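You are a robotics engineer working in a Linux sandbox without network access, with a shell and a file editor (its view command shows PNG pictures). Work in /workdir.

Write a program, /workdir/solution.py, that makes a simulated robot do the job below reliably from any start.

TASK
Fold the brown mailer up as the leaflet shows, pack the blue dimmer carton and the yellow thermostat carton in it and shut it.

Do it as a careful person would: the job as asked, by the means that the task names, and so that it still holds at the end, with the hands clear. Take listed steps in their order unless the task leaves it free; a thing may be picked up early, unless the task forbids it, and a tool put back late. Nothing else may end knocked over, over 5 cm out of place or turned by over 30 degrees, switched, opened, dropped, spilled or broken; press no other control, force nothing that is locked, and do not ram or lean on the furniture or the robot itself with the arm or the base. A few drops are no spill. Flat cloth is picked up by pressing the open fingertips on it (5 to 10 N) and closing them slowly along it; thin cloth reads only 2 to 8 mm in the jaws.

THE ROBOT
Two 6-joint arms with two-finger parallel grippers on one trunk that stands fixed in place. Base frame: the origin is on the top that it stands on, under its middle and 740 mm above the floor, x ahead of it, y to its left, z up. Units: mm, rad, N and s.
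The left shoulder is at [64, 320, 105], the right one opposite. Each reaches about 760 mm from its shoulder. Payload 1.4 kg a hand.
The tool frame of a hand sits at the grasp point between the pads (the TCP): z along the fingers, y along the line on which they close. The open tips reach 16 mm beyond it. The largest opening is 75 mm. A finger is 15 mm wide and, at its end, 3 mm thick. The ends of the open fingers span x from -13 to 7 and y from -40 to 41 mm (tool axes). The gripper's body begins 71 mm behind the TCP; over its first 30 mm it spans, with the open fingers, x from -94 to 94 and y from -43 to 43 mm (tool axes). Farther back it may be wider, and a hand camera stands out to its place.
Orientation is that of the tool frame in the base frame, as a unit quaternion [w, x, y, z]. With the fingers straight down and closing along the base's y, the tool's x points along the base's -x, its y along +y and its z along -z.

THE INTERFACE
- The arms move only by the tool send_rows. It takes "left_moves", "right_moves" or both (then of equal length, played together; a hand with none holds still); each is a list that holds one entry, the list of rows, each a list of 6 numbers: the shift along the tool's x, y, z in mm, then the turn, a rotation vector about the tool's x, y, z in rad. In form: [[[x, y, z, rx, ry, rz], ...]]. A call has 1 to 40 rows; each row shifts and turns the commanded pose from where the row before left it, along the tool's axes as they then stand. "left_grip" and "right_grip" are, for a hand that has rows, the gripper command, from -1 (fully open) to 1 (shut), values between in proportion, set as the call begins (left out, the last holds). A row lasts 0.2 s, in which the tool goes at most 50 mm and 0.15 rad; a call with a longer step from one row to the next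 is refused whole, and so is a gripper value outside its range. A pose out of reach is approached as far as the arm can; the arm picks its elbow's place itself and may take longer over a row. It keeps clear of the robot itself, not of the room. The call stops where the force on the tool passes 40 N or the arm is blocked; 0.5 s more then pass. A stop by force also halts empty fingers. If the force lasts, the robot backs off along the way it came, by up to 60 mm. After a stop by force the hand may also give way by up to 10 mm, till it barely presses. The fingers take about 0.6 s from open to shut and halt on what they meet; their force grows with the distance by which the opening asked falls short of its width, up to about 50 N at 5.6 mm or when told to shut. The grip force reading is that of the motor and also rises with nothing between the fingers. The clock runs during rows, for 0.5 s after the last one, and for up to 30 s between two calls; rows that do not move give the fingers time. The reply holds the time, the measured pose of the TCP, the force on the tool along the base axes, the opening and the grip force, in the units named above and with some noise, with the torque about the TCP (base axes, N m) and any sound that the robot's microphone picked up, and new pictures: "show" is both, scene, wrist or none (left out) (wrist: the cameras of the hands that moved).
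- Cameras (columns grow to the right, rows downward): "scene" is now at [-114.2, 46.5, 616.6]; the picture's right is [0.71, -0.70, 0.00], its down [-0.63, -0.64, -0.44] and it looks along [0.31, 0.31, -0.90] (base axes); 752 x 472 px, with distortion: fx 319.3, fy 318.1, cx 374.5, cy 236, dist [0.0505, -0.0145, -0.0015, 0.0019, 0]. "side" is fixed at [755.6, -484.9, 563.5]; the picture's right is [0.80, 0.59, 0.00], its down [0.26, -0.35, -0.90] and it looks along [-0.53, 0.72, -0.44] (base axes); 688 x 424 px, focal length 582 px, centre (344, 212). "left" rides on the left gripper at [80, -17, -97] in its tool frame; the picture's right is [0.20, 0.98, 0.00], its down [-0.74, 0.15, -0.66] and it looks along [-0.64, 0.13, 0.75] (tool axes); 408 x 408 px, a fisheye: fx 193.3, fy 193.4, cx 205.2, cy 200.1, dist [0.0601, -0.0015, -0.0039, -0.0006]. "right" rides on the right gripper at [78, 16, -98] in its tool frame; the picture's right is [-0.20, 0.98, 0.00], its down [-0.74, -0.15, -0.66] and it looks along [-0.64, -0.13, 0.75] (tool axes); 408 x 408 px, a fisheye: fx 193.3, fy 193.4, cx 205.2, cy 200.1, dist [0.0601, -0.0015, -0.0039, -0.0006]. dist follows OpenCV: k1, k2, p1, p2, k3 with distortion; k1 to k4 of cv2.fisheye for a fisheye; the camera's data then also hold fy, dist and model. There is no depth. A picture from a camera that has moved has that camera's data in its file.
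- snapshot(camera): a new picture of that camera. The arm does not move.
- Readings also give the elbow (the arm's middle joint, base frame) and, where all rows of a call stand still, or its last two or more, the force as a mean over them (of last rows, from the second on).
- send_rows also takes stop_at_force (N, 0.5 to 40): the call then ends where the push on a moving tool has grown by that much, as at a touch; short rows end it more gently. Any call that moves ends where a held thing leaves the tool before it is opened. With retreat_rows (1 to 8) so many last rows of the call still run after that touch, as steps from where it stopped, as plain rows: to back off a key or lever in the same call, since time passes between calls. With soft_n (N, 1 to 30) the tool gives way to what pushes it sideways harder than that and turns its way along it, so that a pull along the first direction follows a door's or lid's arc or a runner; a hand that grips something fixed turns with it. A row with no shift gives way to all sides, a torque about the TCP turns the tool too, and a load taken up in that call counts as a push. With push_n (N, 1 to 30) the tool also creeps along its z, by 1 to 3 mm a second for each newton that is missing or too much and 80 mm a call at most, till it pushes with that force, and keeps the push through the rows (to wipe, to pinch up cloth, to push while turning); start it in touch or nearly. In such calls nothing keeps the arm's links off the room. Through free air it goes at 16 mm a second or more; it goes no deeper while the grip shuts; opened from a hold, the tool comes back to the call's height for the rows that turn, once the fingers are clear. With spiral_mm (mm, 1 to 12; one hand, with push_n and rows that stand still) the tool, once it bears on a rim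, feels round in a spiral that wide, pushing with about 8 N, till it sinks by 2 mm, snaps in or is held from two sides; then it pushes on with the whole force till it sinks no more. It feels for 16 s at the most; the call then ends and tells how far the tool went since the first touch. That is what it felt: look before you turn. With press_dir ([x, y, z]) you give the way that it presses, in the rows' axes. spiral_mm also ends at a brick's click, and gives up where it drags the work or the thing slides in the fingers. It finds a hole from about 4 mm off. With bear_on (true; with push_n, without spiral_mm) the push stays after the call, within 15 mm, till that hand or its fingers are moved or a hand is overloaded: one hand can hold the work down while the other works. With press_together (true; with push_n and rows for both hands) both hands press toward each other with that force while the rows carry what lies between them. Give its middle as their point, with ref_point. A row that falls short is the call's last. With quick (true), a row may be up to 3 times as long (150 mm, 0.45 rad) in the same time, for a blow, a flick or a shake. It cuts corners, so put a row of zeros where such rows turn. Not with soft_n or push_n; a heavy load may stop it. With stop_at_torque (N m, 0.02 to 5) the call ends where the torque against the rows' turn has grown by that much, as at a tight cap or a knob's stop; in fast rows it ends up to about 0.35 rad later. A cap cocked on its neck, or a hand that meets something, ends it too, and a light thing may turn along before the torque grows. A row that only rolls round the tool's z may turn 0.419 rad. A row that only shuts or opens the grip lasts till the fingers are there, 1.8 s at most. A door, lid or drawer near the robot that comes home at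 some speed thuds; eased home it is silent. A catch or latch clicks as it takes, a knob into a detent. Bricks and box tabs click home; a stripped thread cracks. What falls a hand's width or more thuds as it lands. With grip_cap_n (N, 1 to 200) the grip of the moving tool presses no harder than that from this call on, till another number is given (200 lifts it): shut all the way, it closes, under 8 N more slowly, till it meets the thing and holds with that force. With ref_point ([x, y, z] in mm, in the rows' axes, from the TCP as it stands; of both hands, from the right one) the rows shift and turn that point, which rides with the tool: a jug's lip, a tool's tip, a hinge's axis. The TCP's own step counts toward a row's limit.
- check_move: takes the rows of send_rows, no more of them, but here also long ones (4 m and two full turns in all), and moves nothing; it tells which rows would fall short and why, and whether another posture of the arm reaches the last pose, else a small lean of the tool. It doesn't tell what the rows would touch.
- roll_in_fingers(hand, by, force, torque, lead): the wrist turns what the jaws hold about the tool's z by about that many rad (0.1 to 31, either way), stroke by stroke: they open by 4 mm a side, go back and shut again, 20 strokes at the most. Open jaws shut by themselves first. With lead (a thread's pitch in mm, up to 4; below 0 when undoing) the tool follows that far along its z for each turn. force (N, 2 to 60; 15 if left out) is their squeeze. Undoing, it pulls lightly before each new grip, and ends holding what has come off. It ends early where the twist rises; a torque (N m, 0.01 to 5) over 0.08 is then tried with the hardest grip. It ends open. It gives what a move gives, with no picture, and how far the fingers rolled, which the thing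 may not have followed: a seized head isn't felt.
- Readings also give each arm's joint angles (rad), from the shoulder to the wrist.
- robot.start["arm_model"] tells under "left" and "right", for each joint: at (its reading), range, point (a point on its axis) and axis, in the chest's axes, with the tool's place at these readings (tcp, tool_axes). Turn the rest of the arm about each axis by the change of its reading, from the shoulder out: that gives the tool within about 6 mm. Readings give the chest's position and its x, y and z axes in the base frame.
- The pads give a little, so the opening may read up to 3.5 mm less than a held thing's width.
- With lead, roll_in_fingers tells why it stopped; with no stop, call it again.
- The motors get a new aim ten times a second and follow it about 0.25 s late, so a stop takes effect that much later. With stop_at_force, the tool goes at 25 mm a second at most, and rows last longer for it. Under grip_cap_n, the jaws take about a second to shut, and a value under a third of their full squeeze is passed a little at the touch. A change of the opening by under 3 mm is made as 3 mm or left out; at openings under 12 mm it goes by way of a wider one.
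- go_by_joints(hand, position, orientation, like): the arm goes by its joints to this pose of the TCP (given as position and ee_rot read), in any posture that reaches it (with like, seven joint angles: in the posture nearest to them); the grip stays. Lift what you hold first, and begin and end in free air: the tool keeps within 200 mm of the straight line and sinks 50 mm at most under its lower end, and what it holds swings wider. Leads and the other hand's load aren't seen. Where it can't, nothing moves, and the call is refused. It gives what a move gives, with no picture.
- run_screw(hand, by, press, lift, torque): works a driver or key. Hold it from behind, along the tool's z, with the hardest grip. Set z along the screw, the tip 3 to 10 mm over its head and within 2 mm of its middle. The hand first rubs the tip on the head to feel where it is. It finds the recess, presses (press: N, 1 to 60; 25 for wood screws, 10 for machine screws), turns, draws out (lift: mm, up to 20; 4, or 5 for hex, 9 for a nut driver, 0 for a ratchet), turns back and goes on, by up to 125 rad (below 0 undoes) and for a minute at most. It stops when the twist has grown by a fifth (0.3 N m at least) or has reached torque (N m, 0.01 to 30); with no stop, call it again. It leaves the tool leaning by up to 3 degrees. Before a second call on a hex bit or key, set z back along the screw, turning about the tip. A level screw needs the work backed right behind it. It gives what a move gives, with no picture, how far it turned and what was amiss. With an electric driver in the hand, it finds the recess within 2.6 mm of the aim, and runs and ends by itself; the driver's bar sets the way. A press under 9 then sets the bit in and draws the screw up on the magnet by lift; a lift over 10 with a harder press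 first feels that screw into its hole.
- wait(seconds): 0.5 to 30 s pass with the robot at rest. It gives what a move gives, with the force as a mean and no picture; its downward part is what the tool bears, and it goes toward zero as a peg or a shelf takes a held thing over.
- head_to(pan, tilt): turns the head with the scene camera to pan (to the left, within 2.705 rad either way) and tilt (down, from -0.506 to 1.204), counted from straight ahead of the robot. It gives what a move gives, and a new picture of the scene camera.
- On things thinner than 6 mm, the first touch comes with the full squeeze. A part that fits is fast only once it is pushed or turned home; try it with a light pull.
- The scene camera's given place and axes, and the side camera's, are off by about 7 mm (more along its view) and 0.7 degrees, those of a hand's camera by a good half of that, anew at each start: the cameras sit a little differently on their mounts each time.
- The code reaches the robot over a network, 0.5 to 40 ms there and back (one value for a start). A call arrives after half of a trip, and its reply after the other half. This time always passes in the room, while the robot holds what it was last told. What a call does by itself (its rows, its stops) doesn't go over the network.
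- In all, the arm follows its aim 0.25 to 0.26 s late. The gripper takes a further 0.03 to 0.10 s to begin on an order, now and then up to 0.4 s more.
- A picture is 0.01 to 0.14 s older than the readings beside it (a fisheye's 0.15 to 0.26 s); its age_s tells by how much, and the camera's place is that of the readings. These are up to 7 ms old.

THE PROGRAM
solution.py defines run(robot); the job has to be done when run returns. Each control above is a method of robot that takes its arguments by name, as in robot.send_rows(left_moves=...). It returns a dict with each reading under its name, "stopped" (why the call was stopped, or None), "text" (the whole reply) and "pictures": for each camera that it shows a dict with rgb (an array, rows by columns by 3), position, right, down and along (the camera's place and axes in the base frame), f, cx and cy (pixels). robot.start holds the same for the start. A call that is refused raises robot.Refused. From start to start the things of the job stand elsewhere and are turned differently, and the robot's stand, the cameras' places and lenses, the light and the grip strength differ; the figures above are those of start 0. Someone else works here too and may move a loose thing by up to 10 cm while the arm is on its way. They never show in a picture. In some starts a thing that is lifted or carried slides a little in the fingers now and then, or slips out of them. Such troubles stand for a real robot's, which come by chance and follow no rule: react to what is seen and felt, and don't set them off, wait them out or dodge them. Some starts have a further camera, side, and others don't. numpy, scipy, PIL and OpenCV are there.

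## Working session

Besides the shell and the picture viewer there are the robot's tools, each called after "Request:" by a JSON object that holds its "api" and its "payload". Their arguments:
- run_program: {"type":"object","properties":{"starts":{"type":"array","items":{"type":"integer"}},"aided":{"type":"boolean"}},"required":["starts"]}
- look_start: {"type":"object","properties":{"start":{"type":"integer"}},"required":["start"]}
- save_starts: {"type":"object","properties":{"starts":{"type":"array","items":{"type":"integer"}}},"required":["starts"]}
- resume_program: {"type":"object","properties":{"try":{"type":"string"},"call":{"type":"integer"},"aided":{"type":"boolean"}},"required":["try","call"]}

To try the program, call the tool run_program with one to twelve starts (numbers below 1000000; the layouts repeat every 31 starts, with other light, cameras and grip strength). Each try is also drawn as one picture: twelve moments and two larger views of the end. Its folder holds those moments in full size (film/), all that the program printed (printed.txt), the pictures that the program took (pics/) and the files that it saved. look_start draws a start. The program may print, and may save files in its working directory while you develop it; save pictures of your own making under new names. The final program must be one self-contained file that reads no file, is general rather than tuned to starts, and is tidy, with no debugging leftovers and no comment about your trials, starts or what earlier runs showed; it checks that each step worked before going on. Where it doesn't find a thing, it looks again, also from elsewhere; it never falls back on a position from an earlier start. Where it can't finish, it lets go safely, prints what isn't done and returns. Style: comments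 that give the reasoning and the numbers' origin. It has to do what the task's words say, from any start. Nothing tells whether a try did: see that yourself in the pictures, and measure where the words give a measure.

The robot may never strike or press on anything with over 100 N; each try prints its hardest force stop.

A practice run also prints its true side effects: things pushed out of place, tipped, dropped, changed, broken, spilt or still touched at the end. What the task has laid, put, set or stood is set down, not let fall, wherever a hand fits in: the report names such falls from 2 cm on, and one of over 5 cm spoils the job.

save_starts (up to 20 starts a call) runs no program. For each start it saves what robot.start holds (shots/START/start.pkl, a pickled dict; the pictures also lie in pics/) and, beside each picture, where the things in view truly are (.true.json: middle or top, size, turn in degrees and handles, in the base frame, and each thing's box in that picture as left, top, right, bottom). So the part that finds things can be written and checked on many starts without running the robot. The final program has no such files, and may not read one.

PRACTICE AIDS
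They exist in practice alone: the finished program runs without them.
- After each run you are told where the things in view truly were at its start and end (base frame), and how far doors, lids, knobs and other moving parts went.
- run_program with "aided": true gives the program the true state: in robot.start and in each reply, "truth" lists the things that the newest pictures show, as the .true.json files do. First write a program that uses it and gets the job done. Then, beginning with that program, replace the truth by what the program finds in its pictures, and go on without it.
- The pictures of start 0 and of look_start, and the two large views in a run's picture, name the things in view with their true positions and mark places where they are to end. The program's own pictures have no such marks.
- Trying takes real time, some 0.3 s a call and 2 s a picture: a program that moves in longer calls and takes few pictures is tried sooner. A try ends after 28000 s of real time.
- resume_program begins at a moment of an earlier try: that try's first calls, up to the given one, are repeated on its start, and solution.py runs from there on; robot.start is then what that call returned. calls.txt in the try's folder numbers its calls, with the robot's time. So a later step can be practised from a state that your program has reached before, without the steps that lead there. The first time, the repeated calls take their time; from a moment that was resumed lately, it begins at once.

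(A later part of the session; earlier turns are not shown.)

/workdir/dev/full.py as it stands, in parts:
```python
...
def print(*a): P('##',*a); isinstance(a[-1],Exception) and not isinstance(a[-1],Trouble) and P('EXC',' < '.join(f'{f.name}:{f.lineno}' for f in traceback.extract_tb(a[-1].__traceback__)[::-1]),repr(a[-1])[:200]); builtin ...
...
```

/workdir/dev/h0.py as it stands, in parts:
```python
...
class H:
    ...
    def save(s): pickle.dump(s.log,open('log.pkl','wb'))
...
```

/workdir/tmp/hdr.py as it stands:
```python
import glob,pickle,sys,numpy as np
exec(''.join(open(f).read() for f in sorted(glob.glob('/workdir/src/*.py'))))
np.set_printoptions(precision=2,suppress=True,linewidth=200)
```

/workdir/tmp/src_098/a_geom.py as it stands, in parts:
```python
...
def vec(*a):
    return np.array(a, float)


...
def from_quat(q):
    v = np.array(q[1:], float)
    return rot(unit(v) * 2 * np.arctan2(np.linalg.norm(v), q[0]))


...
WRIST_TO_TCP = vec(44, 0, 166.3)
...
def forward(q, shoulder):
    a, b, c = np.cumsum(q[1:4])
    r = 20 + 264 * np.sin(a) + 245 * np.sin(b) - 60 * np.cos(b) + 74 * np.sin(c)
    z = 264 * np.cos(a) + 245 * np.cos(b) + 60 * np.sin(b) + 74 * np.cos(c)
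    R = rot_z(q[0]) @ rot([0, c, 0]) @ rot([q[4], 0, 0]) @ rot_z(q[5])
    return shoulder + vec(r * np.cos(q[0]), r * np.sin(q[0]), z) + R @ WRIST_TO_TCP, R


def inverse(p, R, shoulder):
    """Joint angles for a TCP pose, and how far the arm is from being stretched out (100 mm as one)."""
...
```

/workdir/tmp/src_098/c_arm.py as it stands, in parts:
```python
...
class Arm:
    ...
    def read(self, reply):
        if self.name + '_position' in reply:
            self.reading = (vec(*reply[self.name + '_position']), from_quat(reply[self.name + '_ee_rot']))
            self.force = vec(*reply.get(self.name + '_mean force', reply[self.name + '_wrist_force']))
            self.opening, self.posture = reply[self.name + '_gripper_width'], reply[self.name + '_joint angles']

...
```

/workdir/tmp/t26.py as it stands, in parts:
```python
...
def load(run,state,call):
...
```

```bash
cd /workdir && cat dev/harness.py dev/full.py; python3 - <<'E'
from PIL import Image
fs=['06_1218s','07_1285s','08_1402s','11_1623s']
ims=[Image.open(f'runs/098_start201/film/{f}.png').convert('RGB') for f in fs]
print([i.size for i in ims])
w,h=ims[0].size
m=Image.new('RGB',(2*w,2*h))
for k,i in enumerate(ims): m.paste(i,((k%2)*w,(k//2)*h))
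m.save('tmp/a.png')
E
```

```text
# ================================================================== DEV HARNESS
import pickle, time, traceback
np.set_printoptions(precision=1, suppress=True, linewidth=220)
_OUT = open('out.txt', 'w')
import builtins
def P(*a): builtins.print(*a, file=_OUT, flush=True)
class Spy:
    def __init__(s, robot):
        s._r = robot; s.start = robot.start; s.Refused = robot.Refused; s.T = {}; s.log = []; s.n = 0; s.t = 0; s.body = None; s.tag = ''
        s.note('start', {}, robot.start)
    def note(s, name, k, r):
        s.t = r.get('t', s.t)
        if r.get('truth'):
            s.T = {t['name'].replace('brown mailer ', ''): t for t in r['truth']}
            if 'brown mailer' in s.T: s.M = s.T['brown mailer']
        cm = {a.name: (a.command, a.offset.copy(), a.mount) for a in s.body.arms} if s.body else None
        s.log.append(dict(n=s.n, name=name, tag=s.tag, args={a: b for a, b in k.items() if 'moves' not in a}, reply=dict(r), cmd=cm))
        if r.get('stopped') or 'out of reach' in r.get('text', ''):
            P(f'  !! call {s.n} {s.tag}:', (r.get('stopped') or [l for l in r['text'].split('\n') if 'reach' in l][0])[:260])
        for l in r.get('text', '').split('\n'):
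            if any(w in l for w in ('sound', 'click', 'heard', 'thud')): P(f'  ~~ call {s.n} {s.tag}:', l[:160])
    def __getattr__(s, name):
        def f(**k):
            r = getattr(s._r, name)(**k); s.n += 1; s.note(name, k, r); return r
        return f
    def pose(s): return vec(*s.M['centre'][:2], s.M['yaw'] * RAD)
    def ang(s, n): return s.T[n]['now'] if n in s.T else float('nan')
    def hinges(s):
        sh = lambda n: ''.join(w[0] for w in n.split())
        return ' '.join(f"{sh(n)}={v['now']:.0f}" for n, v in sorted(s.T.items()) if abs(v.get('now', 0)) > 1.5)
    def rep(s, tag, *arms):
        t = f'{s.n} {tag}:'
        if hasattr(s, 'M'):
            m = s.pose(); Rm = rot_z(m[2]); c = vec(m[0], m[1], 0)
            for a in arms:
                p = a.pose()[0]
                t += f" {a.name[0]} {Rm.T @ (p - c)} e{Rm.T @ (p - a.aim()[0])} F{Rm.T @ a.force} w{a.opening:.0f}"
            t += f" | M{s.M['centre'][:2]} {s.M['yaw']} t{s.M['tilt']} " + s.hinges()
        P(t)
def main(f):
    def run(robot):
        spy = Spy(robot); t0 = time.process_time()
        try: f(spy)
        except Exception as e: P('EXC', ' < '.join(f'{f.name}:{f.lineno}' for f in traceback.extract_tb(e.__traceback__)[:0:-1]), repr(e)[:200])
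        P(f'calls {spy.n} t {spy.t} cpu {time.process_time() - t0:.0f}', time.strftime('%H:%M:%S'))
        pickle.dump(spy.log, open('log.pkl', 'wb'))
    return run
# dev hooks for the whole job
import builtins
def print(*a): P('##',*a); isinstance(a[-1],Exception) and not isinstance(a[-1],Trouble) and P('EXC',' < '.join(f'{f.name}:{f.lineno}' for f in traceback.extract_tb(a[-1].__traceback__)[::-1]),repr(a[-1])[:200]); builtins.print(*a) if str(a[0]).startswith(('Not done','The mailer is')) else None
SH={'front':'f','back':'b','lid':'l','tuck':'t'}
def short(n): return SH.get(n) or ''.join(w[0] for w in n[:-1].split())+n[-1]
def truth_angles(r):
    out={}
    for n,v in r.T.items():
        if 'now' not in v: continue
        w=n.split(); sd={'right':'+','left':'-'}.get(w[0],''); k=' '.join(w[1:] if sd else w)
        k={'front wall':'front','back wall':'back','tuck flap':'tuck','outer wall':'outer','wall top':'top','inner wall':'inner','lid wing':'wing'}.get(k,k)
        out[k+sd]=v['now']
    return out
def _seen(b,m,doubt,shown):
    r=b.robot; T=truth_angles(r); s=f'{r.n} t{r.t:.0f} seen {m.pose[:2].round()} {wrap(m.pose[2])/RAD:.0f} d{doubt:.3f} s{shown:.2f}'
    if hasattr(r,'M'): e=m.pose-r.pose(); s+=f" e{e[:2]} {wrap(e[2])/RAD:.1f}"+(f" TILT{r.M['tilt']}" if r.M['tilt']>2 else '')
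    import sys
    if sys._getframe(1).f_code.co_name=='look':
        fixed=[n for sd in m.locked for n in side_creases(sd)]
        s+=' '+' '.join(f"{short(n)}{a:.0f}"+(f"({T[n]:.0f})" if n in T and abs(T[n]-a)>4 else '') for n,a in m.angles.items() if n!='floor' and n not in fixed and max(abs(a),abs(T.get(n,0)))>6)
        if m.locked: s+=f' L{sorted(m.locked)}'
    else: s='   '+s
    P(s)
Body.seen=_seen
Body.surveyed=lambda b,S:P('survey',[S.count(a) for a in (None,*b.arms)],*[a.offset/([RAD]*6+[1]*3) for a in b.arms],b.head_shift,((S.poses[-1]-b.robot.pose()+[0,0,np.pi])%[1e9,1e9,2*np.pi]*[0,0,1/RAD]-[0,0,180])[2:] if hasattr(b.robot,'M') else '',(S.poses[-1]-b.robot.pose())[:2] if hasattr(b.robot,'M') else '')
Body.planned=lambda b,step,cost,goal,least:P(f'   plan {step.name}: here {cost:.2f}'+('' if goal is None else f' -> {(goal*[1,1,1/RAD]).round()} {least:.2f}')+f' cpu{time.process_time():.0f}')
def _begin(b,step):
    r=b.robot; r.tag=step.name; P(f'== {r.n} t{r.t:.0f} {step.name} #{len(step.tried_at)}')
    j=r.job; pickle.dump(dict(n=r.n,arms=[(a.offset,a.mount,a.command) for a in b.arms],head=b.head_shift,m=vars(j.mailer),room=vars(j.room),cartons=[vars(c) for c in j.cartons],step=step.name),open(f'state{r.n}.pkl','wb'))
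Body.begin=_begin
def _cs(b,c,exp):
    t=b.robot.T.get(c.name); P(f'   carton {c.colour} {c.pose[:2]} {c.pose[2]/RAD:.0f} foot{c.foot} w{c.size[0]} vs head {(c.pose-exp)*[1,1,1/RAD]}',c.pose[:2]-t['centre'][:2] if t else '')
Body.carton_seen=_cs
NOTES=(); LATEST=1e11
def _note(b,tag,*a):
    r=b.robot
    if r.tag.startswith(NOTES):
        r.rep('      '+tag,*[a for a in b.arms if a.pose()[0][2]<108 or abs(a.pose()[0][1])<300])
Body.note=_note; Rehearsal.note=lambda *a:None
_Job=Job
class Job(_Job):
    def __init__(s,r): P('wall',time.strftime('%H:%M:%S')); assert time.time()<LATEST; super().__init__(r); r.job=s; r.body=s.body
run=main(run)
[(640, 400), (640, 400), (640, 400), (640, 400)]
```

View /workdir/tmp/a.png

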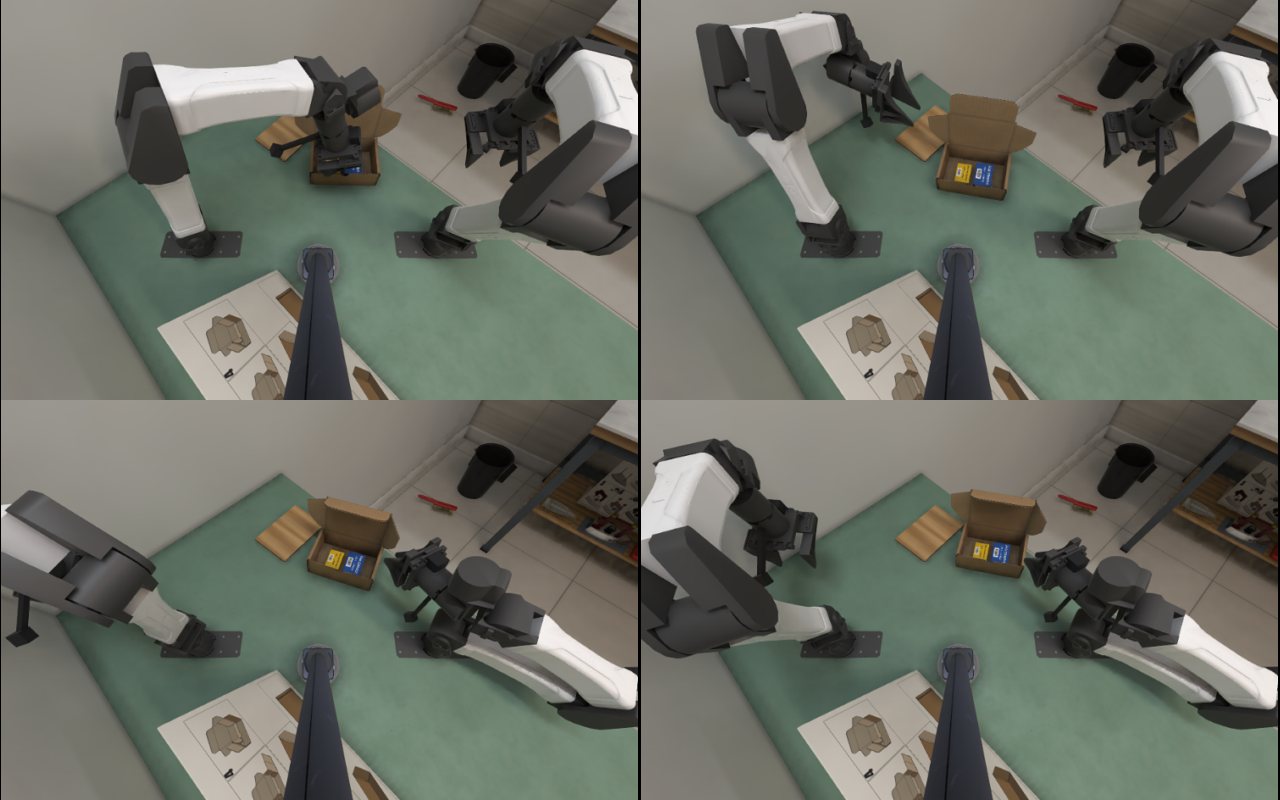

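```bash
cd /workdir && python3 tmp/lg.py 097_start139 700 750 | cut -c1-330
```

```text
700 t1776  | l -43,-51,84 e1,3,-7 F0,0,-1 w40 | M=287,-58,-100 fw=89 rfe=90 lfe=90 riw=96 row=90 low=90 rwt=83 lwt=83 liw=96 bw=89 rbe=90 lbe=90 llw=-1 l=-1 tf=-1  
701 t1780  | M=288,-58,-100  
702 t1781 head |   
703 t1789  | l -166,71,140 e0,2,-1 F1,-2,-1 w55 |   
704 t1790 head |   
705 t1792  | l -104,69,117 e1,3,-4 F-1,3,-0 w55 |   
706 t1794  | l -106,62,117 e0,2,-3 F1,-3,0 w2 g60 | M=290,-57,-102  
707 t1798  | r 101,68,203 e1,0,-2 F0,-2,-1 w60 | llw=0  
708 t1799  | r 87,69,204 e35,2,-1 F1,5,1 w60 |   
709 t1800 go_b | r 88,67,204 e0,-1,-1 F0,-1,-1 w60 |   
710 t1801  | r 84,68,205 e32,2,-0 F2,5,2 w60 | M=291,-57,-102  
711 t1802  | l -105,63,117 e0,1,-0 F0,-1,0 w2 g60 | r 84,68,205 e-4,1,-1 F1,3,1 w60 |   
712 t1804  | l -106,63,116 e0,2,-1 F-1,0,1 w22 |   
713 t1805  | l -157,64,143 e1,2,-2 F1,-3,-1 w22 |   
714 t1806 go_b | r 88,66,204 e-1,-1,-2 F-3,-6,-3 w60 |   
715 t1810  |   
716 t1815  |   
717 t1816 head |   
718 t1829  | l -47,-52,88 e-1,4,-3 F3,4,2 w50 |   
719 t1830 head |   
720 t1832  | l -47,-50,35 e-1,5,-1 F3,1,2 w50 |   
721 t1833  | l -46,-58,33 e-1,3,-3 F1,1,1 w2 g60 | M=296,-58,-102 fw=90 bw=90  
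722 t1835  | l -48,-57,33 e-1,-1,-5 F-1,-2,-1 w2 g61 | M=320,-80,-110  
723 t1836  | l -46,-54,33 e0,1,-3 F2,2,2 w40 |   
724 t1837  | l -46,-54,84 e1,3,-8 F-1,-2,-1 w40 |   
725 t1842  |   
726 t1843 head |   
727 t1851  | l -171,70,138 e-4,2,-3 F1,-2,-1 w55 |   
728 t1852 head |   
729 t1854  | l -108,70,117 e-2,5,-3 F-1,1,1 w55 |   
730 t1856  | l -108,59,118 e-2,4,-2 F-1,0,-0 w2 g60 | M=325,-80,-113 llw=1 l=0  
731 t1860  | r 101,68,206 e2,1,0 F1,5,1 w60 |   
732 t1862  | r 51,65,207 e0,0,1 F1,-1,0 w60 |   
733 t1863  | r 51,64,207 e0,3,2 F0,1,2 w2 g60 | M=326,-83,-111 llw=-1 tf=0  
734 t1872  | r 52,38,167 e1,8,17 F-1,-1,5 w2 g60 | M=329,-87,-108 llw=-4 tf=120  
735 t1874  |   
736 t1876  | r 51,36,189 e0,2,2 F-1,1,0 w2 g60 | M=326,-84,-111 llw=-1 tf=73  
737 t1878  | r 50,35,187 e0,1,0 F0,2,-2 w36 | tf=70  
738 t1879  | r 97,35,187 e0,-1,-0 F-2,1,0 w36 |   
739 t1883  | r 162,63,142 e1,0,1 F0,1,-0 w55 |   
740 t1885  | r 100,62,120 e0,2,-1 F3,3,0 w55 |   
741 t1886  | r 100,63,120 e0,1,-1 F0,1,0 w2 g60 | M=325,-84,-111 rlw=-2 l=-1  
742 t1893  | l -108,59,118 e-4,5,-2 F-1,1,0 w2 g60 | r 93,48,122 e-6,3,14 F-2,-1,1 w2 g60 | M=326,-77,-114 llw=3 rlw=54 l=-2  
743 t1894  | r 94,48,122 e-1,-1,2 F-2,0,-1 w30 | M=327,-77,-114 rlw=47 l=-1  
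744 t1896  | r 134,9,140 e-6,-56,19 F-1,-1,1 w30 |   
745 t1897 go_b | r 135,9,138 e-1,0,0 F-4,3,-1 w30 |   
746 t1898  | r 134,11,136 e-6,-54,15 F1,-6,-3 w30 |   
747 t1899 go_b | r 135,10,137 e-1,1,-1 F0,2,-0 w30 | lwt=84  
748 t1902  | r 138,63,119 e-1,-1,-1 F-3,-4,-1 w30 | M=327,-78,-114  
749 t1904  | r 110,63,117 e0,1,0 F3,4,0 w50 |   
750 t1905  | r 83,57,118 e1,0,-2 F3,3,-1 w50 | rlw=86 tf=69  
```

```bash
cd /workdir && cat > tmp/t30.py <<'E'
import sys,pickle,numpy as np
src=''.join(open(f).read() for f in sorted(__import__('glob').glob('/workdir/src/*.py')))
exec(src)
np.set_printoptions(precision=2,suppress=True,linewidth=220)
L=pickle.load(open(f'/workdir/runs/{sys.argv[1]}/log.pkl','rb'))
for e in L:
    if int(sys.argv[2])<=e['n']<=int(sys.argv[3]):
        r=e['reply']
        if 'right_position' not in r: continue
        rd=(vec(*r['right_position']),from_quat(r['right_ee_rot']))
        q=inverse(*rd,vec(60,-300,105))[0]
        c=e['cmd']['right'][0]; qc=inverse(*c,vec(60,-300,105))[0]
        out=lambda q:20 + np.sin(np.cumsum(q[1:4])) @ (264, 252, 74)
        true_out=lambda q:np.hypot(*(forward(q,vec(0,0,0))[0]-forward(q,vec(0,0,0))[1]@WRIST_TO_TCP)[:2])
        print(e['n'],e['name'][:4],'J',np.array(r['right_joint angles']),'q',q,'cmd',qc,'out %.0f %.0f'%(out(qc),true_out(qc)))
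        for l in r['text'].split('\n'):
            if 'reach' in l or 'stopped' in l: print('     ',l[:600])
E
python3 tmp/t30.py 097_start139 706 750
```

```text
706 send J [-0.45 -0.35  0.    2.1   1.18  1.58 -0.48] q [-0.45 -0.35  2.1   1.18  0.01 -0.48] cmd [-0.44 -0.34  2.09  1.18  0.01 -0.47] out 195 198
707 send J [-0.19 -0.02  0.    1.99  1.48  0.07 -2.02] q [-0.19 -0.03  1.99  1.47 -1.5  -2.  ] cmd [-0.19 -0.01  1.98  1.5  -1.5  -2.03] out 225 242
708 send J [-0.13 -0.25  0.    2.21  0.63  0.06 -1.12] q [-0.13 -0.25  2.21  0.64 -1.51 -1.13] cmd [ 0.01 -0.33  2.48 -0.42 -1.39 -0.2 ] out 218 245
      right hand out of reach, approached as far as the arm can: row 2 (row 2: joint 5 at its end (1 is at the shoulder); short by 9.0 mm and 0.017 rad)
709 go_b J [-0.14 -0.25  0.    2.21  0.66  0.06 -1.15] q [-0.14 -0.25  2.2   0.68 -1.51 -1.17] cmd [-0.14 -0.23  2.18  0.73 -1.51 -1.22] out 227 242
710 send J [-0.12 -0.29  0.    2.26  0.44  0.07 -0.95] q [-0.12 -0.29  2.26  0.44 -1.5  -0.95] cmd [ 0.01 -0.33  2.48 -0.42 -1.39 -0.2 ] out 218 245
      right hand out of reach, approached as far as the arm can: row 1 (row 1: joint 5 at its end (1 is at the shoulder); short by 32.0 mm and 0.07 rad)
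711 send J [-0.12 -0.29  0.    2.27  0.42  0.07 -0.93] q [-0.12 -0.29  2.28  0.4  -1.5  -0.91] cmd [-0.14 -0.23  2.18  0.73 -1.51 -1.22] out 227 242
712 send J [-0.12 -0.29  0.    2.27  0.42  0.07 -0.93] q [-0.12 -0.29  2.28  0.4  -1.5  -0.91] cmd [-0.14 -0.23  2.18  0.73 -1.51 -1.22] out 227 242
713 send J [-0.12 -0.29  0.    2.27  0.42  0.07 -0.93] q [-0.12 -0.29  2.26  0.44 -1.5  -0.95] cmd [-0.14 -0.23  2.18  0.73 -1.51 -1.22] out 227 242
714 go_b J [-0.13 -0.26  0.    2.21  0.64  0.06 -1.13] q [-0.13 -0.25  2.21  0.65 -1.51 -1.14] cmd [-0.14 -0.23  2.18  0.73 -1.51 -1.22] out 227 242
715 send J [-0.44 -0.35  0.    2.09  1.19  1.57 -0.47] q [-0.44 -0.35  2.09  1.19  0.   -0.47] cmd [-0.44 -0.34  2.09  1.18  0.01 -0.47] out 195 198
716 send J [-0.44 -0.35  0.    2.09  1.19  1.57 -0.47] q [-0.44 -0.35  2.09  1.19  0.   -0.47] cmd [-0.44 -0.34  2.09  1.18  0.01 -0.47] out 195 198
717 head J [-0.44 -0.35  0.    2.09  1.19  1.57 -0.47] q [-0.44 -0.35  2.09  1.19  0.   -0.47] cmd [-0.44 -0.34  2.09  1.18  0.01 -0.47] out 195 198
718 send J [-0.44 -0.35  0.    2.09  1.19  1.57 -0.47] q [-0.44 -0.34  2.09  1.19  0.   -0.47] cmd [-0.44 -0.34  2.09  1.18  0.01 -0.47] out 195 198
719 head J [-0.44 -0.35  0.    2.09  1.19  1.57 -0.47] q [-0.44 -0.34  2.09  1.19  0.   -0.47] cmd [-0.44 -0.34  2.09  1.18  0.01 -0.47] out 195 198
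720 send J [-0.44 -0.35  0.    2.09  1.19  1.58 -0.47] q [-0.44 -0.35  2.09  1.19  0.   -0.48] cmd [-0.44 -0.34  2.09  1.18  0.01 -0.47] out 195 198
721 send J [-0.44 -0.35  0.    2.09  1.19  1.58 -0.47] q [-0.44 -0.34  2.09  1.19  0.   -0.47] cmd [-0.44 -0.34  2.09  1.18  0.01 -0.47] out 195 198
722 send J [-0.44 -0.35  0.    2.09  1.19  1.58 -0.47] q [-0.44 -0.34  2.09  1.19  0.   -0.47] cmd [-0.44 -0.34  2.09  1.18  0.01 -0.47] out 195 198
723 send J [-0.44 -0.35  0.    2.09  1.19  1.58 -0.47] q [-0.44 -0.34  2.09  1.19  0.   -0.47] cmd [-0.44 -0.34  2.09  1.18  0.01 -0.47] out 195 198
724 send J [-0.44 -0.35  0.    2.09  1.19  1.58 -0.47] q [-0.44 -0.34  2.09  1.19  0.   -0.47] cmd [-0.44 -0.34  2.09  1.18  0.01 -0.47] out 195 198
725 send J [-0.44 -0.35  0.    2.09  1.19  1.58 -0.47] q [-0.44 -0.35  2.09  1.19  0.   -0.47] cmd [-0.44 -0.34  2.09  1.18  0.01 -0.47] out 195 198
726 head J [-0.44 -0.35  0.    2.09  1.19  1.58 -0.47] q [-0.44 -0.35  2.09  1.19  0.   -0.48] cmd [-0.44 -0.34  2.09  1.18  0.01 -0.47] out 195 198
727 send J [-0.44 -0.35  0.    2.09  1.19  1.58 -0.47] q [-0.44 -0.35  2.09  1.19  0.   -0.48] cmd [-0.44 -0.34  2.09  1.18  0.01 -0.47] out 195 198
728 head J [-0.44 -0.35  0.    2.09  1.19  1.58 -0.47] q [-0.44 -0.35  2.09  1.19  0.   -0.48] cmd [-0.44 -0.34  2.09  1.18  0.01 -0.47] out 195 198
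729 send J [-0.44 -0.35  0.    2.09  1.19  1.58 -0.47] q [-0.44 -0.35  2.09  1.19  0.   -0.48] cmd [-0.44 -0.34  2.09  1.18  0.01 -0.47] out 195 198
730 send J [-0.44 -0.35  0.    2.09  1.19  1.58 -0.47] q [-0.44 -0.35  2.09  1.19  0.   -0.48] cmd [-0.44 -0.34  2.09  1.18  0.01 -0.47] out 195 198
731 send J [-0.3  -0.38  0.    2.38  0.19  0.05 -0.67] q [-0.3  -0.38  2.38  0.19 -1.52 -0.67] cmd [-0.3  -0.38  2.39  0.15 -1.51 -0.63] out 211 230
732 send J [-0.09 -0.37  0.    2.51 -0.46  0.26 -0.16] q [-0.09 -0.37  2.51 -0.46 -1.32 -0.16] cmd [-0.09 -0.37  2.52 -0.48 -1.32 -0.14] out 209 236
733 send J [-0.09 -0.37  0.    2.52 -0.5   0.27 -0.14] q [-0.09 -0.37  2.52 -0.51 -1.3  -0.13] cmd [-0.09 -0.37  2.52 -0.48 -1.32 -0.14] out 209 236
734 send J [-0.03 -0.02  0.    3.02 -1.56  0.3  -2.03] q [-0.03 -0.02  3.02 -1.54 -1.27 -2.03] cmd [-0.04  0.01  3.02 -1.51 -1.33 -2.01] out 124 182
735 send J [-0.03 -0.02  0.    3.02 -1.56  0.3  -2.03] q [-0.03 -0.02  3.02 -1.54 -1.27 -2.03] cmd [-0.04  0.01  3.02 -1.51 -1.33 -2.01] out 124 182
736 send J [ 0.03 -0.63  0.    2.91 -0.72  0.41 -1.31] q [ 0.03 -0.63  2.91 -0.73 -1.15 -1.31] cmd [ 0.03 -0.63  2.9  -0.71 -1.17 -1.31] out 131 164
737 send J [ 0.03 -0.64  0.    2.91 -0.71  0.42 -1.31] q [ 0.03 -0.64  2.91 -0.71 -1.15 -1.31] cmd [ 0.03 -0.63  2.9  -0.71 -1.17 -1.31] out 131 164
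738 send J [-0.26 -0.73  0.    2.91 -0.54  0.12 -1.38] q [-0.26 -0.74  2.91 -0.53 -1.45 -1.38] cmd [-0.26 -0.72  2.91 -0.56 -1.45 -1.37] out 125 154
739 send J [-0.48 -0.01  0.    2.07  1.47  0.34 -2.03] q [-0.49 -0.01  2.07  1.47 -1.23 -2.03] cmd [-0.48 -0.01  2.07  1.47 -1.23 -2.03] out 212 234
740 send J [-0.22 -0.2   0.    2.32  0.65  0.33 -1.22] q [-0.22 -0.2   2.32  0.65 -1.24 -1.22] cmd [-0.21 -0.21  2.32  0.64 -1.24 -1.21] out 209 233
741 send J [-0.22 -0.2   0.    2.32  0.65  0.33 -1.22] q [-0.22 -0.2   2.32  0.65 -1.24 -1.22] cmd [-0.21 -0.21  2.32  0.64 -1.24 -1.21] out 209 233
742 send J [ 0.68 -0.87  0.    2.79 -0.02  2.01  0.15] q [ 0.68 -0.87  2.78 -0.02  0.44  0.15] cmd [ 0.67 -0.87  2.8   0.02  0.42  0.14] out 123 137
743 send J [ 0.64 -0.89  0.    2.79 -0.02  1.94  0.11] q [ 0.64 -0.89  2.79 -0.02  0.37  0.11] cmd [ 0.62 -0.9   2.79 -0.01  0.35  0.11] out 123 136
744 send J [ 0.71 -1.53  0.    2.92  0.27  1.93  0.05] q [ 0.71 -1.53  2.92  0.27  0.36  0.05] cmd [-0.41 -0.02  2.23  1.23 -1.35 -1.92] out 195 225
      right hand out of reach, approached as far as the arm can: row 8 (row 8: joint 2 at its end (1 is at the shoulder); short by 4.0 mm and 0.087 rad)
745 go_b J [ 0.7  -1.53  0.    2.92  0.29  1.92  0.05] q [ 0.71 -1.53  2.92  0.28  0.36  0.05] cmd [ 0.7  -1.54  2.92  0.29  0.36  0.06] out 77 59
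746 send J [ 0.51 -1.53  0.    2.92  0.29  1.68  0.01] q [ 0.51 -1.53  2.92  0.29  0.1   0.01] cmd [-0.41 -0.02  2.23  1.23 -1.35 -1.92] out 195 225
      right hand out of reach, approached as far as the arm can: row 1 (row 1: joint 2 at its end (1 is at the shoulder); short by 4.0 mm and 0.07 rad)
747 go_b J [ 0.7  -1.52  0.    2.92  0.28  1.93  0.06] q [ 0.71 -1.52  2.92  0.28  0.37  0.06] cmd [ 0.7  -1.54  2.92  0.29  0.36  0.06] out 77 59
748 send J [-0.41 -0.04  0.    2.24  1.19  0.23 -1.88] q [-0.41 -0.04  2.24  1.2  -1.35 -1.88] cmd [-0.41 -0.02  2.23  1.23 -1.35 -1.92] out 195 225
749 send J [-0.28 -0.19  0.    2.38  0.65  0.23 -1.3 ] q [-0.28 -0.19  2.38  0.66 -1.35 -1.31] cmd [-0.28 -0.2   2.39  0.64 -1.34 -1.29] out 196 225
750 send J [-0.16 -0.28  0.    2.5   0.2   0.27 -0.85] q [-0.16 -0.28  2.51  0.19 -1.3  -0.85] cmd [-0.16 -0.28  2.5   0.21 -1.31 -0.88] out 197 228
```

```bash
cd /workdir && cat tmp/t27.py; cat tmp/dry.py; ls runs/097_start139 | tr '\n' ' '; cut -c1-170 runs/097_start139/out.txt | grep -v "^   [0-9]* t[0-9]* seen\|^survey\|^[0-9]*       " | tail -32
```

```text
exec(open('/workdir/tmp/hdr.py').read())
def job_at(run,state,call):
    S=pickle.load(open(f'runs/{run}/state{state}.pkl','rb')); L=pickle.load(open(f'runs/{run}/log.pkl','rb'))
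    class R: start=L[0]['reply']
    j=Job(R); b=j.body; b.note=lambda *a:None; Rehearsal.note=lambda *a:None
    for e in L[:call+1]: b.take(e['reply'])
    for a in b.arms: a.command,a.offset,a.mount=L[call]['cmd'][a.name]
    m=Mailer((0,0,0)); vars(m).update(S['m']); r=Room.__new__(Room); vars(r).update(S['room']); j.room=r
    for c,v in zip(j.cartons,S['cartons']): vars(c).update(v)
    j.know(m); return j
def picture(j,poses,name='tmp/a.png'):
    im=np.full((700,800,3),255,np.uint8); px=lambda p:(int(400-p[1]*.8),int(560-p[0]*.8))
    cv2.polylines(im,[np.array([px(p) for p in j.room.outline])],True,(0,160,0))
    for p in j.room.points: cv2.circle(im,px(p),1,(0,0,255) if p[2]>20 else (150,150,150),-1)
    for c in j.cartons:
        for p in c.cloud(): cv2.circle(im,px(p),2,(255,0,0),-1)
    for p in POSTS: cv2.circle(im,px(p),int(p[3]*.8),(0,0,0),1)
    for k,pose in enumerate(poses):
        m=j.mailer.copy(); m.pose=pose
        for p in m.cloud(): cv2.circle(im,px(p),2,[(0,128,255),(200,0,200),(128,128,0),(0,0,0)][k%4],-1 if p[2]>8 else 1)
    cv2.imwrite(name,im)
if __name__=='__main__':
    j=job_at('097_start139',134,154); j.mailer.angles['front']=82; j.mailer.pose=vec(282,-137,174*RAD); j.know(j.mailer)
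    goal=vec(205,-80,-100*RAD); way=j.way_to(goal); print(way)
    picture(j,[j.mailer.pose,between(j.mailer.pose,goal,.5),goal])
    for w in way: print(w*[1,1,1/RAD])
    c=[j.mailer.pose]+way; picture(j,[between(a,b,u) for a,b in zip(c,c[1:]) for u in (.25,.5,.75,1)])
# dry run of the whole job against an ideal robot with mocked vision. dry.py START...
import sys,pickle,json,os,io,numpy as np,time
sys.path.insert(0,'/workdir'); os.makedirs('/workdir/tmp/dry',exist_ok=True); os.chdir('/workdir/tmp/dry')
import solution as S
from scipy.spatial.transform import Rotation as Rot
class Fake:
    class Refused(Exception): pass
    def __init__(s,st):
        s.start=pickle.load(open(f'../../shots/{st}/start.pkl','rb')); s.T={t['name']:t for t in json.load(open(f'../../shots/{st}/pics/000_scene.true.json'))['things']}
        s.cur=dict(s.start); s.cur['stopped']=None; s.cur['text']=''
    def send_rows(s,**k):
        for h in('left','right'):
            if h+'_moves' in k:
                p=np.array(s.cur[h+'_position'],float);R=S.from_quat(s.cur[h+'_ee_rot']); assert len(k[h+'_moves'][0])<=40; n=len(k[h+'_moves'][0])
                if h+'_grip' in k: s.cur[h+'_gripper_width']=37.5*(1-k[h+'_grip'])
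                for r in k[h+'_moves'][0]:
                    assert np.linalg.norm(r[:3])<=50 and np.linalg.norm(r[3:])<=.15,r
                    p=p+R@r[:3];R=R@S.rot(r[3:])
                q=Rot.from_matrix(R).as_quat(); s.cur[h+'_position']=list(p); s.cur[h+'_ee_rot']=[q[3],*q[:3]]
        s.cur['t']+=.2*n+.5
        return dict(s.cur,heard='click')
    def __getattr__(s,n): return lambda **k:dict(s.cur)
class Sg:
    def doubt(s,m): return 0,1
S.see_mailer=lambda v,g,o:(g[0].copy(),Sg()); S.follow_mailer=lambda v,m,o:(m.copy(),Sg())
def enter(s,pose,view,shots):
    s.poses.append(pose); s.looks+=[(a,) for a,v in shots.items() for _ in v]; return pose
S.Survey.enter=enter; S.Body.seen=S.Body.surveyed=S.Body.carton_seen=lambda *a:None
_l=S.Arm.loaded
S.Body.holds=lambda *a,**k:True
_mv=S.Body.move
_st=S.stroke
def stroke(b,m,paths):
    u=_st(b,m,paths)
    if not b.rehearses: S.P('   stroke from',(m.pose*[1,1,1/S.RAD]).round())
    return u
S.stroke=stroke
_c=S.carry
def carry(b,m,**k):
    _c(b,m,**k)
    if not b.rehearses: S.P('   carry to',(m.pose*[1,1,1/S.RAD]).round(),k['arm'].name,k['side'],k['x'])
S.carry=carry
S.Body.where=lambda b,a,e:e
_View=S.View
def head_view(b,pan=0):
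    if not hasattr(b,'v0'): b.v0=_View(b.robot.start['pictures']['scene'],b.balls())
    return b.v0
S.Body.head_view=head_view; S.Body.hand_view=lambda b,a:None
_suf=S.Rehearsal.suffer
def suffer(s,x):
    if x>s.strain:
        f=sys._getframe(1); l=f.f_locals; g=f.f_back
        while g.f_code.co_name in('go','reach','travel','touch','follow','bear','grip','together'): g=g.f_back
        S.WHY=(round(float(x),2),f.f_code.co_name,open(S.__file__).read().split('\n')[f.f_lineno-1].strip()[12:34] if os.environ.get('W') else '',l['arm'].name if 'arm' in l else '',g.f_code.co_name,g.f_lineno,str(l['pose'][0].round()) if 'pose' in l else '')
    _suf(s,x)
if os.environ.get('W'):
    S.Rehearsal.suffer=suffer; _pl=S.Body.planned
    def planned(b,step,cost,goal,least):
        c=b.robot.job.strain(step.rehearsed,9,goal); _pl(b,step,cost,goal,least)
        if c>.3: S.P('      why',S.WHY)
        if goal is not None:
            c=b.robot.job.strain(step.rehearsed,9,step.places[0])
            if c>.3: S.P('      ideal',S.WHY)
    S.Body.planned=planned
_mar=S.cv2.minAreaRect
_ri=S.Room.__init__; ROOMS=pickle.load(open('../rooms.pkl','rb'))
def one(st):
    S.Room.__init__=(lambda r,*a:vars(r).update(ROOMS[st])) if st in ROOMS else _ri
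    F=Fake(st); S._OUT=io.StringIO(); S.pickle=type('p',(),{'dump':staticmethod(lambda *a:None)}); S.open=lambda *a:None
    def find(c,view,area,room,m):
        if c.pose is None: t=F.T[c.name]; c.pose=S.vec(*t['centre'][:2],(t['yaw']+90)*S.RAD); c.foot=8
        return True
    S.Carton.find=find
    S.cv2.minAreaRect=(lambda p:_mar(np.vstack([p,np.float32([[200,p[:,1].max()-1303]])]))) if F.start['head pan, tilt'][0]>.3 and st not in(2,22,15) else _mar
    S.run(F); return f'######## {st}\n'+S._OUT.getvalue()
if __name__=='__main__':
    from multiprocessing import Pool
    with Pool(2) as p:
        for t in p.imap(one,[int(a) for a in sys.argv[1:]]):
            L=[l for l in t.split('\n') if l and (os.environ.get('V') or not (l.startswith('==') and l.endswith('#1')) and not ('plan' in l and '->' not in l and float(l.split('here ')[1].split()[0])<.5))]
            print('\n'.join(L),flush=True)
calls.txt film film.png log.pkl out.txt pics printed.txt solution.py state134.pkl state163.pkl state212.pkl state261.pkl state279.pkl state326.pkl state373.pkl state405.pkl state442.pkl state465.pkl state498.pkl state543.pkl state575.pkl state603.pkl state634.pkl state674.pkl state702.pkl state726.pkl state778.pkl state791.pkl state808.pkl state93.pkl ## the yellow thermostat carton cannot be found
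665 t1690 seen [240.  -1.] -89 d0.005 s0.68 e[4.2 0.2] -0.2 f88 b90 w--13(-1) L[-1, 1]
   plan pack the yellow thermostat carton: here 1.00 -> [250. -40. -90.] 0.45 cpu315
674 t1711 seen [255. -38.] -89 d0.000 s0.79 e[4.5 0.4] 0.7 f88 b90 w--13(-1) L[-1, 1]
== 674 t1711 pack the yellow thermostat carton #3
   carton yellow [383.2 153.5] 283 foot8 w42.0 vs head [2.  1.1 1.7] [5.2 1.5]
693 t1752 seen [255. -37.] -90 d0.000 s0.74 e[ 5.4 -0.2] 0.2 f88 b91 w--13(-1) L[-1, 1]
   plan fold the wings and the tuck: here inf -> [ 295.  -60. -100.] 1.19 cpu331
702 t1781 seen [292. -58.] -100 d0.000 s0.82 e[4.1 0.2] 0.1 f88 b91 L[-1, 1]
== 702 t1781 fold the wings and the tuck #1
  !! call 708 fold the wings and the tuck: right hand out of reach, approached as far as the arm can: row 2 (row 2: joint 5 at its end (1 is at the shoulder); short by 9.
  !! call 710 fold the wings and the tuck: right hand out of reach, approached as far as the arm can: row 1 (row 1: joint 5 at its end (1 is at the shoulder); short by 32
## a hand fell short of its way
717 t1816 seen [296. -58.] -102 d0.000 s0.83 e[ 5.3 -0.7] 0.1 f88 b91 L[-1, 1]
   plan fold the wings and the tuck: here 1.26 -> [ 325.  -80. -110.] 0.93 cpu343
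726 t1843 seen [324. -80.] -110 d0.002 s0.91 e[ 4.3 -0.2] 0.2 f89 b91 L[-1, 1]
== 726 t1843 fold the wings and the tuck #2
  !! call 744 fold the wings and the tuck: right hand out of reach, approached as far as the arm can: row 8 (row 8: joint 2 at its end (1 is at the shoulder); short by 4.
  !! call 746 fold the wings and the tuck: right hand out of reach, approached as far as the arm can: row 1 (row 1: joint 2 at its end (1 is at the shoulder); short by 4.
769 t1950 seen [335. -82.] -111 d0.003 s0.87 e[3.  0.6] 0.2 f89 b92 t67 w+102 w-119 L[-1, 1]
   plan lower the lid: here inf -> [235.   0. -90.] 0.45 cpu351
778 t1975 seen [239.  -7.] -90 d0.000 s0.65 e[4.9 0.4] -0.0 f89 b93 t68 w+119(104) w-119(101) L[-1, 1]
== 778 t1975 lower the lid #1
785 t2002 seen [238.   5.] -90 d0.049 s0.76 e[5.3 0.2] -0.0 f89 b95 l26 t73 w+118(103) w-18(101) L[-1, 1]
788 t2010 seen [238.   5.] -90 d0.049 s0.76 e[4.6 0.4] -0.1 f88 b96 l24 t73 w+118(103) w-17(101) L[-1, 1]
791 t2020 seen [238.   5.] -90 d0.050 s0.75 e[4.8 0.3] 0.1 f89 b98(91) l21(30) t73(68) w+118 w-14(101) L[-1, 1]
== 791 t2020 tuck the lid in #1
808 t2067 seen [237. -11.] -87 d0.000 s0.98 e[5.1 0.1] -0.1 f87 b93 l66 t118 w+118(103) w-87 L[-1, 1]
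== 808 t2067 press the lid shut #1
816 t2095 seen [237. -11.] -87 d0.000 s0.98 e[5.3 0.2] 0.1 f87 b93 l98 t93 w+118(103) w-85 L[-1, 1]
## The mailer is folded, packed and shut.
calls 816 t 2094.9 cpu 374 08:50:32
```

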